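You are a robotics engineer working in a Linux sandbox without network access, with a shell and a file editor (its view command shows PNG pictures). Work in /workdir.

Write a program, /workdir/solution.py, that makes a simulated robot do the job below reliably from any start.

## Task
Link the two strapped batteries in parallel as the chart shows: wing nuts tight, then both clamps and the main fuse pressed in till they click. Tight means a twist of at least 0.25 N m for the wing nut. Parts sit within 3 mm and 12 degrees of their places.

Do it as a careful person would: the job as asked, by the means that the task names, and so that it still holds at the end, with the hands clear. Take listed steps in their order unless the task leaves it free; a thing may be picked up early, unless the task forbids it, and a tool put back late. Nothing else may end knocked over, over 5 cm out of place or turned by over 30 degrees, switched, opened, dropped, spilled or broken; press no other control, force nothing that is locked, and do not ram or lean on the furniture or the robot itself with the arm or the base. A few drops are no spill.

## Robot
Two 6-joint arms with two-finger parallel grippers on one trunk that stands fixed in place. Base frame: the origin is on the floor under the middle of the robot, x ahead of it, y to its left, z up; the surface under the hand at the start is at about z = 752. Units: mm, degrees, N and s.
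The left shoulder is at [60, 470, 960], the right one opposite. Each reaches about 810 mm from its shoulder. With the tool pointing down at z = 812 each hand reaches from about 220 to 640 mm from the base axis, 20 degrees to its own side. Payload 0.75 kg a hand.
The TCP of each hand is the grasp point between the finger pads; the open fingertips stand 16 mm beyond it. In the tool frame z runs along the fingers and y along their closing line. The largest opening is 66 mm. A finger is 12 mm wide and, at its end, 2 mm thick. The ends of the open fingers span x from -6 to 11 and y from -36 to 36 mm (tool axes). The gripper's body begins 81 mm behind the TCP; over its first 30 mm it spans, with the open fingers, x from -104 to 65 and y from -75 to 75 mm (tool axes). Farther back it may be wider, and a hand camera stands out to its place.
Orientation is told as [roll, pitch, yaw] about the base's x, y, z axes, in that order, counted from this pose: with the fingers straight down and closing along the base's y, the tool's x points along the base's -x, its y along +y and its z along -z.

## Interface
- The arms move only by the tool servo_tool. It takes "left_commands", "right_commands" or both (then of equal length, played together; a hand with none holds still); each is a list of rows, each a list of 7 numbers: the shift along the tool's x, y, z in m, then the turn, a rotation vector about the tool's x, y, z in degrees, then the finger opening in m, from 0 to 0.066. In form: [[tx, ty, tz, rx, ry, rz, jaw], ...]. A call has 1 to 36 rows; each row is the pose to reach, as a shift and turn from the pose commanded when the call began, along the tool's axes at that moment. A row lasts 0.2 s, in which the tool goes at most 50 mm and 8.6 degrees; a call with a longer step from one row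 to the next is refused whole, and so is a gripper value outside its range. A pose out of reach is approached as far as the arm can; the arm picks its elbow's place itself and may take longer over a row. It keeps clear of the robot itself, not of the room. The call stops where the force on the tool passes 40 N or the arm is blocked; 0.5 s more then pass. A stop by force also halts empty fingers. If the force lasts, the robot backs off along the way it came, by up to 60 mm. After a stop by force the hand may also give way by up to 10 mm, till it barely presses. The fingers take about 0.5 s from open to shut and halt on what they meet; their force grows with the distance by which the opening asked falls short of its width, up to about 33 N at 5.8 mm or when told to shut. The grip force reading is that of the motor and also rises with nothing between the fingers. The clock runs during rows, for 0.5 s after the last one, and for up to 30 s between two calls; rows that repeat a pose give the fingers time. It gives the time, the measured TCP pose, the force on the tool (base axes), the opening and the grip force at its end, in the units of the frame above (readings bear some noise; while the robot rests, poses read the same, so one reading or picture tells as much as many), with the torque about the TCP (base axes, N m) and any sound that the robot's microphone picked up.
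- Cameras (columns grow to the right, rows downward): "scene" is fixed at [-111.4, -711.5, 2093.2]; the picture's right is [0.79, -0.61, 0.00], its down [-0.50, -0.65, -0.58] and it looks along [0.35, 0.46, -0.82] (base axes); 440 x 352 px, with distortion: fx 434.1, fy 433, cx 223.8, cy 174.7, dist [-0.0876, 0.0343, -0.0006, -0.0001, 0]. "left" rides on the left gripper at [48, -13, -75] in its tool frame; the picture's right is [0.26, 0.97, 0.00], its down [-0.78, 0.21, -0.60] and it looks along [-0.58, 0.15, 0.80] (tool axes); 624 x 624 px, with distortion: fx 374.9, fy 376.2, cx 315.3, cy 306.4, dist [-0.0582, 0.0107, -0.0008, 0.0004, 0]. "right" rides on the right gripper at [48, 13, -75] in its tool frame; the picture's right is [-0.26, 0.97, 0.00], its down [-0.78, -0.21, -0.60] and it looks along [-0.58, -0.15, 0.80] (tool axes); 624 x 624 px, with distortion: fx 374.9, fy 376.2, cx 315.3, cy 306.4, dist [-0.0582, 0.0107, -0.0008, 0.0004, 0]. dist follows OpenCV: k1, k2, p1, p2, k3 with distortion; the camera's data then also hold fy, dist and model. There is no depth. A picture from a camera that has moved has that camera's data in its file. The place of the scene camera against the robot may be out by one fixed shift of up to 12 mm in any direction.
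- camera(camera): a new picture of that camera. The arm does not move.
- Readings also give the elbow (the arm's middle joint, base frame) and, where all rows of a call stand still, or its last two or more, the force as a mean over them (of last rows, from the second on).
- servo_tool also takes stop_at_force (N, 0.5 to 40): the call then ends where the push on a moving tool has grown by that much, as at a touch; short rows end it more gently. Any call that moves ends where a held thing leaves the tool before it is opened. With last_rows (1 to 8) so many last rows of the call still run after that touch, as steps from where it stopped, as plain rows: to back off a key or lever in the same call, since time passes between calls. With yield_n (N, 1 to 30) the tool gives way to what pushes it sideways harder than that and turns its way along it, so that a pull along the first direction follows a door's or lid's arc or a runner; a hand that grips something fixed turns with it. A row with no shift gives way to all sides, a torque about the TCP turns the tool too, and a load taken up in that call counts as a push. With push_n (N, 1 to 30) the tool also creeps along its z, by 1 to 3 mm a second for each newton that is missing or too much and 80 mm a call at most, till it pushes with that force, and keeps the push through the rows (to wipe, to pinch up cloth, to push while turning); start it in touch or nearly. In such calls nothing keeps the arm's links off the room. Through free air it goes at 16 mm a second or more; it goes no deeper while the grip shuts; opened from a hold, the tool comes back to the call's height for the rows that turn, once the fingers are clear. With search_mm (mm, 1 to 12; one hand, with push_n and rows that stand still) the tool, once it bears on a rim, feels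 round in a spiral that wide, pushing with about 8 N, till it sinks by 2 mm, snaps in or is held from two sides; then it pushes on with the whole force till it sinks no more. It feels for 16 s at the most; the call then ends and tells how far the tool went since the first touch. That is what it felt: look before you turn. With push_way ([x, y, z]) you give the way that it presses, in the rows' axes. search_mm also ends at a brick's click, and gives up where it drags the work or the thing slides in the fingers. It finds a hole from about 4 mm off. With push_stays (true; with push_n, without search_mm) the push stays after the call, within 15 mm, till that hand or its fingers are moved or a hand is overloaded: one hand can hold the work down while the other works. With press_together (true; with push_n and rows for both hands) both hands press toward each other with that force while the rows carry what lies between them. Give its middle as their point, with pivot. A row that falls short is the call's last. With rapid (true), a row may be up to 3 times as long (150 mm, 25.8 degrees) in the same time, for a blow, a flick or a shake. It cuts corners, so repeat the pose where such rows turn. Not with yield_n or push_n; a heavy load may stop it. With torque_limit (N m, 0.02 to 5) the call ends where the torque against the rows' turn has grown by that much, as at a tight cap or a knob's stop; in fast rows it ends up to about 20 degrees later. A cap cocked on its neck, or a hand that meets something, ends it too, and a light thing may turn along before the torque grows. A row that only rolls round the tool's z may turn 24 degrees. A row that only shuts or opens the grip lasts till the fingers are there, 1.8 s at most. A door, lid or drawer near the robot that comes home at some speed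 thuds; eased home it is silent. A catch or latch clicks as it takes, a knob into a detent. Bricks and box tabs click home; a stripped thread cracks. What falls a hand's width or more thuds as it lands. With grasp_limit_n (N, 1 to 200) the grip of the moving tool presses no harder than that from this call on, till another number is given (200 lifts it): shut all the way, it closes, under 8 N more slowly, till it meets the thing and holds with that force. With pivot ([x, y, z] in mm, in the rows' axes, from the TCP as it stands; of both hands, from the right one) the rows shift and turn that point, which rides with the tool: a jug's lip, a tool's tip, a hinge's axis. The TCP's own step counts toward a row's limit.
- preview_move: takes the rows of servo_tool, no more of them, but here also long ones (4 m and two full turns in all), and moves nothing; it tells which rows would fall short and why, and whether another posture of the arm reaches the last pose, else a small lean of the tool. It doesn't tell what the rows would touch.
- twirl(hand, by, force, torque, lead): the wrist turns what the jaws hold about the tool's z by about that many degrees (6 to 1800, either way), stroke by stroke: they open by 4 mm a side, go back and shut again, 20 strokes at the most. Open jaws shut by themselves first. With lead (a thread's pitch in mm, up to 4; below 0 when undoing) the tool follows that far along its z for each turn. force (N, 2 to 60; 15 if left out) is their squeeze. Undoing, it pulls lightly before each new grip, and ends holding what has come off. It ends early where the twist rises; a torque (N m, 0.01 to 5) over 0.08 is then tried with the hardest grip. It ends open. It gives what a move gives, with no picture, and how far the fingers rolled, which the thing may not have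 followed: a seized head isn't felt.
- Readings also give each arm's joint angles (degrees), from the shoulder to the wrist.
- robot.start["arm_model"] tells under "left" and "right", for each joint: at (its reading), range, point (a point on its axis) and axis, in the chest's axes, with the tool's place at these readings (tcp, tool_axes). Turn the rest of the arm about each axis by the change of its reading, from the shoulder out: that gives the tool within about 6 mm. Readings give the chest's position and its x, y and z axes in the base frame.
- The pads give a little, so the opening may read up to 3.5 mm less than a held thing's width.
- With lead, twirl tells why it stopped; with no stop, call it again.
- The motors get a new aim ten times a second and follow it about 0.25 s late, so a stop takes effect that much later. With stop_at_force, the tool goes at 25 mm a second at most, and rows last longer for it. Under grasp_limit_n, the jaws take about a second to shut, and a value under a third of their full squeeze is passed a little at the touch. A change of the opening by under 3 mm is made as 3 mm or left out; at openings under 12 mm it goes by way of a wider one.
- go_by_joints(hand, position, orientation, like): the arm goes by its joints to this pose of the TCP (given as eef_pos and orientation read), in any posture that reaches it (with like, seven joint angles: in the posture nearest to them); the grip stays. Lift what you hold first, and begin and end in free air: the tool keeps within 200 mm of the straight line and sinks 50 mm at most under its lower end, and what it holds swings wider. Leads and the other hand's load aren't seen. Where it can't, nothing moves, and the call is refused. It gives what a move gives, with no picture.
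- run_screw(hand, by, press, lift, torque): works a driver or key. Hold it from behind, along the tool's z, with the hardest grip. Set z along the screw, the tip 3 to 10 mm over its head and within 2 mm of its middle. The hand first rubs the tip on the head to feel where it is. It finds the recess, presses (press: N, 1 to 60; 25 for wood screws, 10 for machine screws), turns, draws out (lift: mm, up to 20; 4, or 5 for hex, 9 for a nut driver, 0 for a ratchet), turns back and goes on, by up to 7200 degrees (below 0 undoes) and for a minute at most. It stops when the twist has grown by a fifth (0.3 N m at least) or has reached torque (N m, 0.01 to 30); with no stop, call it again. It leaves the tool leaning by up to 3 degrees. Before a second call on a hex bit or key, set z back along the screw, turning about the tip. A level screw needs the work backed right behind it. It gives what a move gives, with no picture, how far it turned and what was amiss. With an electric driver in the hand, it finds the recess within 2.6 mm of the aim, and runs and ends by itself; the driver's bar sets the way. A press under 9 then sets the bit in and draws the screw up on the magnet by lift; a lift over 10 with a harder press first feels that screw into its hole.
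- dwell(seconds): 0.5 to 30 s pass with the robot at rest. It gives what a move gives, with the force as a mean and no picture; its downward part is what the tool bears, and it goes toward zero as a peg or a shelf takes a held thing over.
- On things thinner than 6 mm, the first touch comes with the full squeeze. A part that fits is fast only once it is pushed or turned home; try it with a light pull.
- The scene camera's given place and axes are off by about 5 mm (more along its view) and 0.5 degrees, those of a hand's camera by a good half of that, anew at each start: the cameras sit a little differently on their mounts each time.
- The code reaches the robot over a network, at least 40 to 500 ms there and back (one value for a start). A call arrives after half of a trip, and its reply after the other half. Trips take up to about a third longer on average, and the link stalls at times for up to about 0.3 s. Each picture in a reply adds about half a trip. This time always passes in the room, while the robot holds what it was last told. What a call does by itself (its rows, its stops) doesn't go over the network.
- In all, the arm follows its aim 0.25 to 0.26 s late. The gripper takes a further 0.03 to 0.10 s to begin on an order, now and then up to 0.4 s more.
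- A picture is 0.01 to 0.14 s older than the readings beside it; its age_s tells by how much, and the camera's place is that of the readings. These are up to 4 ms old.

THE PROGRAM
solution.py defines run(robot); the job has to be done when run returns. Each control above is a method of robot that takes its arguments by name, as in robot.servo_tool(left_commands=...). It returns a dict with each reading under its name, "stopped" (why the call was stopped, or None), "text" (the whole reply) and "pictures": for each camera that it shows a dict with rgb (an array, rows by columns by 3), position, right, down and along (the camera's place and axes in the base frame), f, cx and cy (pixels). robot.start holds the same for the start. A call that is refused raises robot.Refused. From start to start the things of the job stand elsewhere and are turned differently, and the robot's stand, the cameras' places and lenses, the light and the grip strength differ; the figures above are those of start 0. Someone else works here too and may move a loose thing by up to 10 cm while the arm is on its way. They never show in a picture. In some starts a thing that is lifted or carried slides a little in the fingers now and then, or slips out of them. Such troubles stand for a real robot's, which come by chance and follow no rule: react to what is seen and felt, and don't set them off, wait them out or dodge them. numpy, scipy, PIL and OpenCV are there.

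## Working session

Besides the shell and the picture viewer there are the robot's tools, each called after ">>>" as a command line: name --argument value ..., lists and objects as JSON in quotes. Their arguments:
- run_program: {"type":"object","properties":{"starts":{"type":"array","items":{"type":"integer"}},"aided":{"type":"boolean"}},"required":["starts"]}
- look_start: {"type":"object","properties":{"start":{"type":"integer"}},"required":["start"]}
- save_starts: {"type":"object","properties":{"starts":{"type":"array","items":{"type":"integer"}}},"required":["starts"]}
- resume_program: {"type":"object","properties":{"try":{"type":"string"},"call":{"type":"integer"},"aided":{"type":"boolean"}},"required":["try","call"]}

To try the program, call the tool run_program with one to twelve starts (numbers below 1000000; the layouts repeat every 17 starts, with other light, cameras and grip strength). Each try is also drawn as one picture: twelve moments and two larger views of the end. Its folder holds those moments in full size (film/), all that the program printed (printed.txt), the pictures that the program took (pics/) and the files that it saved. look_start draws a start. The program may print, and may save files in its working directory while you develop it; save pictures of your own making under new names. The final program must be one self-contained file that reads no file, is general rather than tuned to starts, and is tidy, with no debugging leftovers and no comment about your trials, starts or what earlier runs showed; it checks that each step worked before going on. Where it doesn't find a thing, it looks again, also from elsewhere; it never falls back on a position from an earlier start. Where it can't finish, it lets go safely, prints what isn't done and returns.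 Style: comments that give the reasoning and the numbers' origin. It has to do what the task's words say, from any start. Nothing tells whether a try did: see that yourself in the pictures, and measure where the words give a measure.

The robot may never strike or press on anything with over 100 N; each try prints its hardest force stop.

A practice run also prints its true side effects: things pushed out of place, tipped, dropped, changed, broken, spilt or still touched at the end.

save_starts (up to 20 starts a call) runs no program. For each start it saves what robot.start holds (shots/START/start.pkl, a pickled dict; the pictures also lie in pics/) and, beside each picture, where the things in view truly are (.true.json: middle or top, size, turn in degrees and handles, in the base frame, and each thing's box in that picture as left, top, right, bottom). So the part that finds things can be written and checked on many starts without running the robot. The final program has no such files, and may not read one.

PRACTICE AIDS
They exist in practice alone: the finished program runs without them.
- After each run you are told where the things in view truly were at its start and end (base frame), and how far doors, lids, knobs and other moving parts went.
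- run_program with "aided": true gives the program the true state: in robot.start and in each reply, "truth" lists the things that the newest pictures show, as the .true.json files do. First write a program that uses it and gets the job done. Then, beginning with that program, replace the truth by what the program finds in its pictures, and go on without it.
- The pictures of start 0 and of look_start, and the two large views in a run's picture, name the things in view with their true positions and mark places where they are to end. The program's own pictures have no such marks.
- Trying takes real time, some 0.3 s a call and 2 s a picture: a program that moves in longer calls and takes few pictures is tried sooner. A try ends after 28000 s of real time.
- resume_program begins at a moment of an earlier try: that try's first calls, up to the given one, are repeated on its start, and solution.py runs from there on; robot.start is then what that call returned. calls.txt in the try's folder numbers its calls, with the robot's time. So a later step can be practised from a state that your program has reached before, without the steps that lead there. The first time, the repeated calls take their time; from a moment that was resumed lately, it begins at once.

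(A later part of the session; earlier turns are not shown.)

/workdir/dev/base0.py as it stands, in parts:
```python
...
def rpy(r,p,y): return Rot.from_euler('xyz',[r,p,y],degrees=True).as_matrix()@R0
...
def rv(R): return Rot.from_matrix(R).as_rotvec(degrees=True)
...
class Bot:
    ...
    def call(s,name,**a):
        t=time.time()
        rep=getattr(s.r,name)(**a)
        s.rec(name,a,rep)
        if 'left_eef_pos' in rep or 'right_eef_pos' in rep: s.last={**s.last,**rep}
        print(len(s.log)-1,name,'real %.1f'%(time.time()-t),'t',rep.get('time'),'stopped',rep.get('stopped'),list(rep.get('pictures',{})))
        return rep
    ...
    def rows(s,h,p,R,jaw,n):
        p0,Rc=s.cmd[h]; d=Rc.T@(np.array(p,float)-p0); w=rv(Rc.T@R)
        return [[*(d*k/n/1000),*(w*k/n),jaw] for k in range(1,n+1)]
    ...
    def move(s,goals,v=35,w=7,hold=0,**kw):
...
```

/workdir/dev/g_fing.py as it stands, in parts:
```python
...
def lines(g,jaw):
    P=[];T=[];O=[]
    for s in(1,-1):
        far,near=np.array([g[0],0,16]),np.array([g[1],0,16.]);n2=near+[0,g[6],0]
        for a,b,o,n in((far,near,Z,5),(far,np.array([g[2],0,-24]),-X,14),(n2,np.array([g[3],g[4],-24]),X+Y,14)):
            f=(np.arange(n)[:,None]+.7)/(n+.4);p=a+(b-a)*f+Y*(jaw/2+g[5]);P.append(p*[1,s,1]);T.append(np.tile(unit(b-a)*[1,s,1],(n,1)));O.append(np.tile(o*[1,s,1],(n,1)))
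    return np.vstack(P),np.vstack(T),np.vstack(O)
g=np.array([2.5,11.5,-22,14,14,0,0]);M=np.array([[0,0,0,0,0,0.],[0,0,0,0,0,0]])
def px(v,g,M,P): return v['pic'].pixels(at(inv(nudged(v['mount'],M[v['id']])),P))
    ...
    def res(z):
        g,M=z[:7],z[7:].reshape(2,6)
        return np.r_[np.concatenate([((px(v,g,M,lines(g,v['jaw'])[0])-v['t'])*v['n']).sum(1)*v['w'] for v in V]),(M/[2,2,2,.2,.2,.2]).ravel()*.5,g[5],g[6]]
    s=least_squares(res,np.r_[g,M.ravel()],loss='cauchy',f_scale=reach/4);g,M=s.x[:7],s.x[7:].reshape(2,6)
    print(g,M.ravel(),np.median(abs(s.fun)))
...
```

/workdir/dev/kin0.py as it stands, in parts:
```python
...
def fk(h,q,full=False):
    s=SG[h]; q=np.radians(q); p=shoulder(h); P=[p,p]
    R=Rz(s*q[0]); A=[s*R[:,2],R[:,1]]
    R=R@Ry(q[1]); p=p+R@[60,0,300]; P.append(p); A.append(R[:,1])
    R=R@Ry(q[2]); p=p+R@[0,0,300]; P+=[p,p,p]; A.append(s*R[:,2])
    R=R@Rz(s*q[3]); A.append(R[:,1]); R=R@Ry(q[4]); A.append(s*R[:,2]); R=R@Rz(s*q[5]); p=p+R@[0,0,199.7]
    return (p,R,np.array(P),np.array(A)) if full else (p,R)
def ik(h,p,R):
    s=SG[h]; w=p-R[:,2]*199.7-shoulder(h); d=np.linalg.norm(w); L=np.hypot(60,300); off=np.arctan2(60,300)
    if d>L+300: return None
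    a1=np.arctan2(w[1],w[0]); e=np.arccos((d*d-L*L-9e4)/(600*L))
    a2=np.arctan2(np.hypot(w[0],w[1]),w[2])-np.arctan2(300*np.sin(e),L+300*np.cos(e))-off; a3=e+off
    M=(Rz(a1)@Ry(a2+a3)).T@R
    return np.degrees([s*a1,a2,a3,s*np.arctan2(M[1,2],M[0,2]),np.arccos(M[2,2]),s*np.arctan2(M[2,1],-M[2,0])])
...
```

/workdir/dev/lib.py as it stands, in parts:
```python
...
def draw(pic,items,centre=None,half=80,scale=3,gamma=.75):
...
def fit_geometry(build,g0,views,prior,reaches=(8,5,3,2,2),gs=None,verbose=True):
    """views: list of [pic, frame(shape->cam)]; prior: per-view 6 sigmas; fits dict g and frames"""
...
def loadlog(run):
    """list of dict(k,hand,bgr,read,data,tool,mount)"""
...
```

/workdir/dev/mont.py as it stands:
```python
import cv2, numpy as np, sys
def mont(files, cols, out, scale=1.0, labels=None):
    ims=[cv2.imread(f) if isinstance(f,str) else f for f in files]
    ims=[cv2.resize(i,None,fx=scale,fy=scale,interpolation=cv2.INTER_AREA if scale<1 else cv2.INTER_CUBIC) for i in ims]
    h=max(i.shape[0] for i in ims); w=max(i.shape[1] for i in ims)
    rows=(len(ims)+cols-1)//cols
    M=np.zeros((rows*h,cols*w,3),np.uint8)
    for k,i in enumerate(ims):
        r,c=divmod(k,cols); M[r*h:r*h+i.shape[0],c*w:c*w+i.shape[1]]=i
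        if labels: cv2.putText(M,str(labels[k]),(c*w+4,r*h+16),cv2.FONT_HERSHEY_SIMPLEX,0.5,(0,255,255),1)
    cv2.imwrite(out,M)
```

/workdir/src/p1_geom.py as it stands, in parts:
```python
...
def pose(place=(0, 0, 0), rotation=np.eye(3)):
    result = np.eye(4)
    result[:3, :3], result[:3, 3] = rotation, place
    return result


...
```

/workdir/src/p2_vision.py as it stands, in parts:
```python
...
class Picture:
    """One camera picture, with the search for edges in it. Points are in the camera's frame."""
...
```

View /workdir/view/a.png

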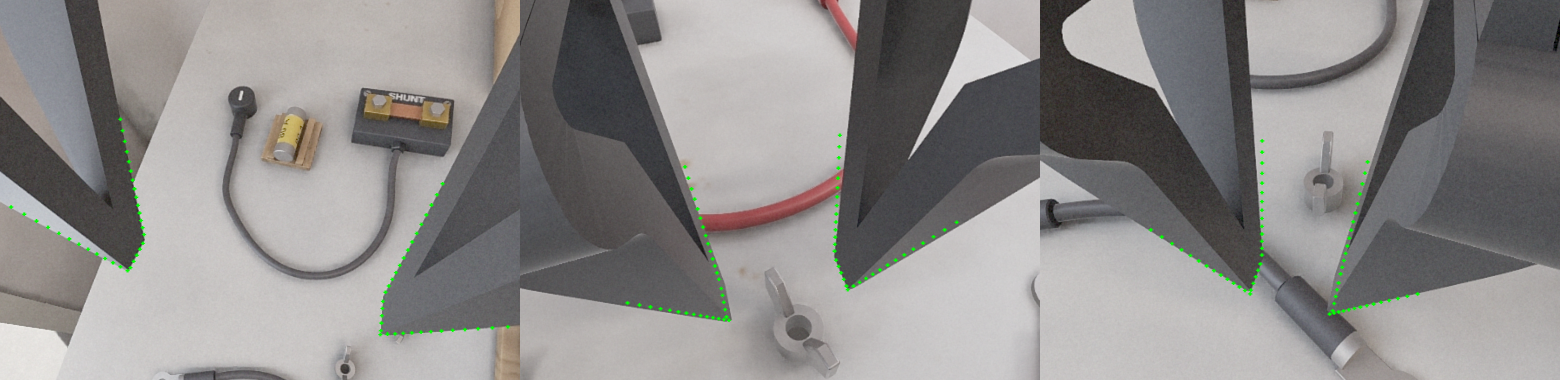

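```bash
cd /workdir; sed -i 's/np.array(\[g\[2\],0,-24\])/np.array([g[2],g[7],-24])/; s/far,near=np.array(\[g\[0\],0,16\])/far,near=np.array([g[0],g[8],16+g[9]])/; s/g=np.array(\[2.5,11.5,-22,14,14,0,0\])/g=np.array([2,11,-5,19,12,0,0,2,0,0])/; s/z\[:7\],z\[7:\]/z[:10],z[10:]/; s/s.x\[:7\],s.x\[7:\]/s.x[:10],s.x[10:]/; s/,g\[5\],g\[6\]\]/,g[5],g[6],g[8],g[9]]/' dev/g_fing.py; python3 dev/g_fing.py
```

```text
[  2.43  11.47 -11.41  19.81  16.5    0.21   0.57   3.5   -0.43  -1.12] [ 0.36 -1.59  2.51 -0.51  0.12 -0.95 -0.36  0.25  2.08  0.24 -0.2   0.37] 0.539251939422029
[  1.86  11.47 -12.83  19.92  18.15   0.09   1.6    4.    -0.22  -0.54] [ 0.51 -1.46  2.75 -0.51  0.07 -0.84 -0.5   0.28  2.54  0.22 -0.13  0.45] 0.4467233396952621
[  1.89  11.57 -12.76  19.99  18.18   0.04   1.5    3.99  -0.17  -0.34] [ 0.46 -1.18  2.82 -0.4   0.11 -0.71 -0.46  0.21  2.72  0.19 -0.17  0.43] 0.3805188038719626
[  1.92  11.75 -12.74  19.98  18.14   0.04   1.1    3.99  -0.18  -0.41] [ 0.5  -1.1   2.82 -0.38  0.09 -0.66 -0.5   0.29  2.75  0.23 -0.13  0.46] 0.3345131785568173
[  2.    11.91 -12.68  20.    18.16   0.03   0.71   3.97  -0.21  -0.48] [ 0.54 -1.07  2.88 -0.38  0.06 -0.65 -0.54  0.35  2.79  0.27 -0.08  0.49] 0.29637087292285186
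[  2.05  12.05 -12.66  20.01  18.17   0.03   0.41   3.96  -0.22  -0.48] [ 0.56 -1.08  2.98 -0.41  0.03 -0.65 -0.56  0.37  2.8   0.28 -0.04  0.51] 0.23580721157408502
[  2.1   12.1  -12.63  20.06  18.08   0.03   0.29   3.95  -0.24  -0.49] [ 0.56 -1.15  3.05 -0.44  0.02 -0.68 -0.56  0.37  2.8   0.29 -0.02  0.51] 0.19135837458576527
```

View /workdir/view/a.png

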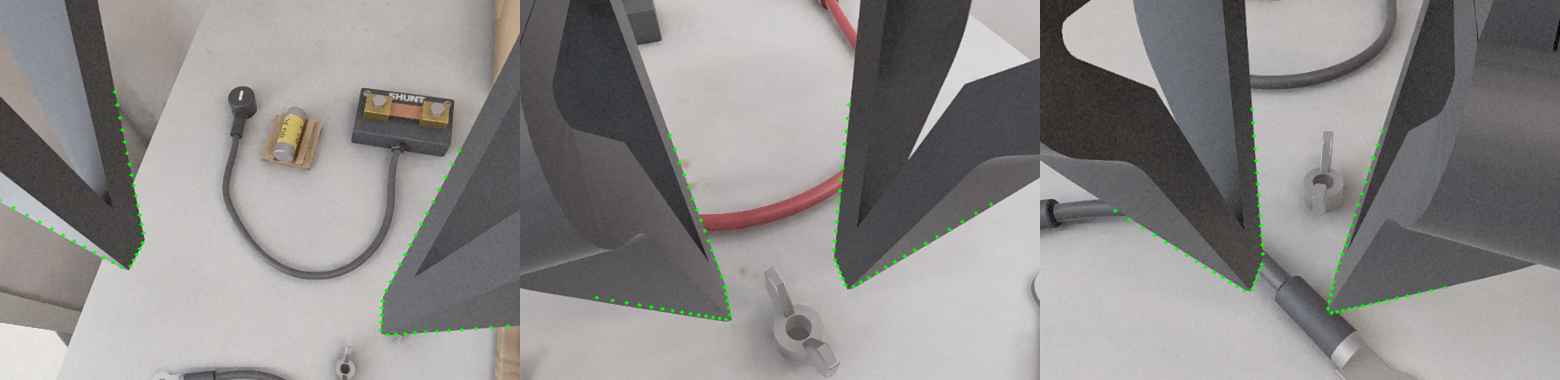

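```bash
cd /workdir
cat > solution.py <<'E'
import sys; sys.path.insert(0,'/workdir/dev')
from base0 import *
from kin0 import *
import builtins
def run(robot):
    b=Bot(robot); out=open('out.txt','w'); P=builtins.print; builtins.print=lambda *a,**k:P(*a,file=out,flush=True)
    G={'left':([300,170,1000],rpy(0,0,0)),'right':([540,-50,1000],rpy(20,-30,0))}
    b.move(G,hold=2); q0={h:ik(h,np.array(G[h][0],float),G[h][1]) for h in G}
    def rq(h): return ik(h,*b.pose(h))-q0[h]
    def seq(ds,**kw):
        a={}
        for h in G:
            p0,Rc=b.cmd[h];rows=[]
            for d in ds:
                p,R=fk(h,q0[h]+d);rows.append([float(x) for x in[*(Rc.T@(p-p0)/1000),*rv(Rc.T@R),0.066]])
            a[h+'_commands']=rows;b.cmd[h]=(p,R)
        r=b.call('servo_tool',**a,**kw);P('@',np.round(ds[-1],2),len(ds),rq('left').round(2),rq('right').round(2),r['time'],file=res,flush=True)
    res=open('res.txt','w');np.set_printoptions(linewidth=200,suppress=True)
    S=np.array([.5,-.5,.5,1,1,1])
    for k in [.5,1,1.5,2,2.1,2.2,2.2,1.8,1.4,1,.6,.2,-.2,-.3,-.4,-1,0,0]: seq([S*k])
    b.call('dwell',seconds=5);P('dwell',rq('left').round(2),rq('right').round(2),file=res)
    for k in(2,-2):
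        seq([S*k]);seq([S*a for a in(-1.6,1.4,-1.2,1,-.8,.6,-.4,.2,0)])
        seq([S*k]);seq([S*a for a in(-1.6,-1.6,1.3,1.3,-1,-1,.8,.8,-.6,-.6,.4,.4,-.2,-.2,0)])
    res.close();builtins.print=P
E
```

```text
(no output)
```

>>> run_program --starts '[0]' --aided true

```text
start 0: the program ran to its end; ended at 37 s after 28 calls; force stops 0; side effects: none; picture: runs/006_start0/film.png
truly, at the start (base frame, mm): red ring lug middle [266.0, -259.0, 746.0], turned -95.0 degrees; red ring lug middle [331.0, -409.0, 746.0], turned 141.0 degrees; black ring lug middle [315.0, 541.0, 746.0], turned -69.0 degrees; black ring lug middle [296.0, 379.0, 746.0], turned 55.0 degrees; wing nut middle [365.0, -215.0, 751.0], turned -33.0 degrees; wing nut middle [363.0, -319.0, 751.0], turned 14.0 degrees; red push-on clamp middle [630.0, -429.0, 752.0], turned 174.0 degrees; wing nut middle [411.0, 356.0, 751.0], turned -22.0 degrees; wing nut middle [363.0, 401.0, 751.0], turned 5.0 degrees; black push-on clamp middle [607.0, 566.0, 752.0], turned 5.0 degrees; main fuse middle [583.0, 501.0, 759.0], turned -3.0 degrees; red link middle [275.0, -344.0, 745.0]
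truly, at the end (base frame, mm): red ring lug middle [331.0, -409.0, 746.0], turned 141.0 degrees; black ring lug middle [315.0, 541.0, 746.0], turned -69.0 degrees; black ring lug middle [296.0, 379.0, 746.0], turned 55.0 degrees; wing nut middle [363.0, -319.0, 751.0], turned 14.0 degrees; red push-on clamp middle [630.0, -429.0, 752.0], turned 174.0 degrees; wing nut middle [411.0, 356.0, 751.0], turned -22.0 degrees; wing nut middle [363.0, 401.0, 751.0], turned 5.0 degrees; black push-on clamp middle [607.0, 566.0, 752.0], turned 5.0 degrees; main fuse middle [583.0, 501.0, 759.0], turned -3.0 degrees; battery chart middle [789.0, 70.0, 1003.0], turned -90.0 degrees; red feed middle [491.0, -332.0, 745.0]; black link middle [331.0, 457.0, 745.0]; black feed middle [497.0, 467.0, 745.0]
```

```bash
cd /workdir; cut -c1-200 $(ls -d runs/*|tail -1)/res.txt | awk '{$1=$1};1'
```

```text
@ [ 0.25 -0.25 0.25 0.5 0.5 0.5 ] 1 [-0.23 -0.28 -0.22 0.22 0.54 -0.07] [-0.01 -0.51 0.65 0.81 0.84 0.13] 3.4
@ [ 0.5 -0.5 0.5 1. 1. 1. ] 1 [ 0.08 -0.28 0.06 0.77 1.19 0.65] [ 0.1 -0.53 0.7 1.39 0.9 0.5 ] 4.1
@ [ 0.75 -0.75 0.75 1.5 1.5 1.5 ] 1 [ 0.51 -0.41 0.44 1.14 1.46 1.21] [ 0.43 -0.5 0.69 1.83 2.1 1.09] 5.3
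@ [ 1. -1. 1. 2. 2. 2.] 1 [ 0.52 -0.49 0.78 1.98 1.93 1.38] [ 0.75 -0.53 1.17 2.3 1.93 1.61] 6.4
@ [ 1.05 -1.05 1.05 2.1 2.1 2.1 ] 1 [ 0.62 -0.52 0.88 2. 2. 1.38] [ 0.74 -0.52 1.15 2.4 1.95 1.67] 7.1
@ [ 1.1 -1.1 1.1 2.2 2.2 2.2] 1 [ 0.67 -0.51 0.88 2.16 2.47 1.9 ] [ 0.75 -0.54 1.17 2.49 1.96 1.74] 7.9
@ [ 1.1 -1.1 1.1 2.2 2.2 2.2] 1 [ 0.68 -0.53 0.89 2.16 2.46 1.91] [ 0.77 -0.59 1.27 2.48 1.92 1.77] 8.7
@ [ 0.9 -0.9 0.9 1.8 1.8 1.8] 1 [ 0.6 -0.61 1.02 1.81 2.04 1.88] [ 0.76 -0.52 0.98 2.37 2.25 1.72] 9.4
@ [ 0.7 -0.7 0.7 1.4 1.4 1.4] 1 [ 0.65 -0.55 0.89 1.41 1.82 1.9 ] [ 0.77 -0.58 0.88 1.95 1.85 1.72] 10.2
@ [ 0.5 -0.5 0.5 1. 1. 1. ] 1 [ 0.64 -0.55 0.85 0.99 1.07 1.57] [ 0.76 -0.4 0.18 1.62 1.77 1.06] 10.9
@ [ 0.3 -0.3 0.3 0.6 0.6 0.6] 1 [ 0.68 -0.54 0.84 0.64 0.68 1.27] [ 0.49 -0.34 0.04 1.31 1.32 0.77] 11.7
@ [ 0.1 -0.1 0.1 0.2 0.2 0.2] 1 [ 0.56 -0.52 0.65 0.34 0.25 0.6 ] [ 0.3 -0.3 0.13 0.99 0.67 0.48] 12.4
@ [-0.1 0.1 -0.1 -0.2 -0.2 -0.2] 1 [ 0.24 -0.15 0.19 0.11 0.3 0.32] [ 0.08 -0.03 -0.12 0.56 0.29 0.06] 13.2
@ [-0.15 0.15 -0.15 -0.3 -0.3 -0.3 ] 1 [ 0.21 -0.04 0.02 -0.13 0.18 -0.07] [ 0.04 0.02 -0.23 0.25 0.17 -0.09] 14.0
@ [-0.2 0.2 -0.2 -0.4 -0.4 -0.4] 1 [ 0.19 0.06 -0.04 -0.35 0.09 -0.15] [ 0.03 -0.02 -0.15 0.25 0.04 -0.22] 14.7
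@ [-0.5 0.5 -0.5 -1. -1. -1. ] 1 [-0.26 0.23 -0.12 -0.69 -0.54 -0.53] [-0.33 0.21 -0.23 -0.37 -0.72 -0.63] 15.5
@ [ 0. -0. 0. 0. 0. 0.] 1 [-0.28 0.32 -0.12 -0.02 -0.34 -0.27] [-0.3 0.16 0.35 0.4 -0.39 -0.46] 16.2
@ [ 0. -0. 0. 0. 0. 0.] 1 [-0.29 0.31 -0.08 0.06 -0.31 -0.3 ] [-0.29 0.16 0.36 0.39 -0. -0.44] 17.0
dwell [-0.25 0.25 0.07 0. -0.31 -0.25] [-0.28 0.23 0.17 0.46 0.19 -0.43]
@ [ 1. -1. 1. 2. 2. 2.] 1 [ 0.85 -0.39 0.85 1.67 1.51 1.75] [0.74 0.14 0.86 2.47 2.1 1.32] 23.3
@ [ 0. -0. 0. 0. 0. 0.] 9 [-0.06 0.22 0.06 0.02 -0.14 0.04] [-0.11 0.14 0.03 0.5 0.26 -0.17] 25.7
@ [ 1. -1. 1. 2. 2. 2.] 1 [ 0.96 -0.32 0.68 1.63 1.84 1.78] [0.77 0.18 0.64 2.41 2.15 1.42] 26.4
@ [ 0. -0. 0. 0. 0. 0.] 15 [-0.13 -0. 0.05 0.08 0.02 -0.25] [-0.18 0.47 -0.11 0.66 0.67 -0.31] 30.0
@ [-1. 1. -1. -2. -2. -2.] 1 [-0.77 0.79 -0.48 -1.79 -1.8 -1.52] [-0.83 0.85 -0.89 -1.25 -1.16 -1.46] 30.7
@ [ 0. -0. 0. 0. 0. 0.] 9 [-0.1 0.27 0.21 0.03 -0.2 -0.01] [-0.09 0.75 0.12 0.45 0.45 0.06] 33.1
@ [-1. 1. -1. -2. -2. -2.] 1 [-0.87 0.54 -0.41 -1.55 -1.58 -1.97] [-0.9 0.84 -0.82 -1.29 -1.28 -2.14] 33.9
@ [ 0. -0. 0. 0. 0. 0.] 15 [-0.16 0.07 0.06 0. -0.13 -0.06] [-0.17 0.87 -0.5 0.04 0.77 0.08] 37.4
```

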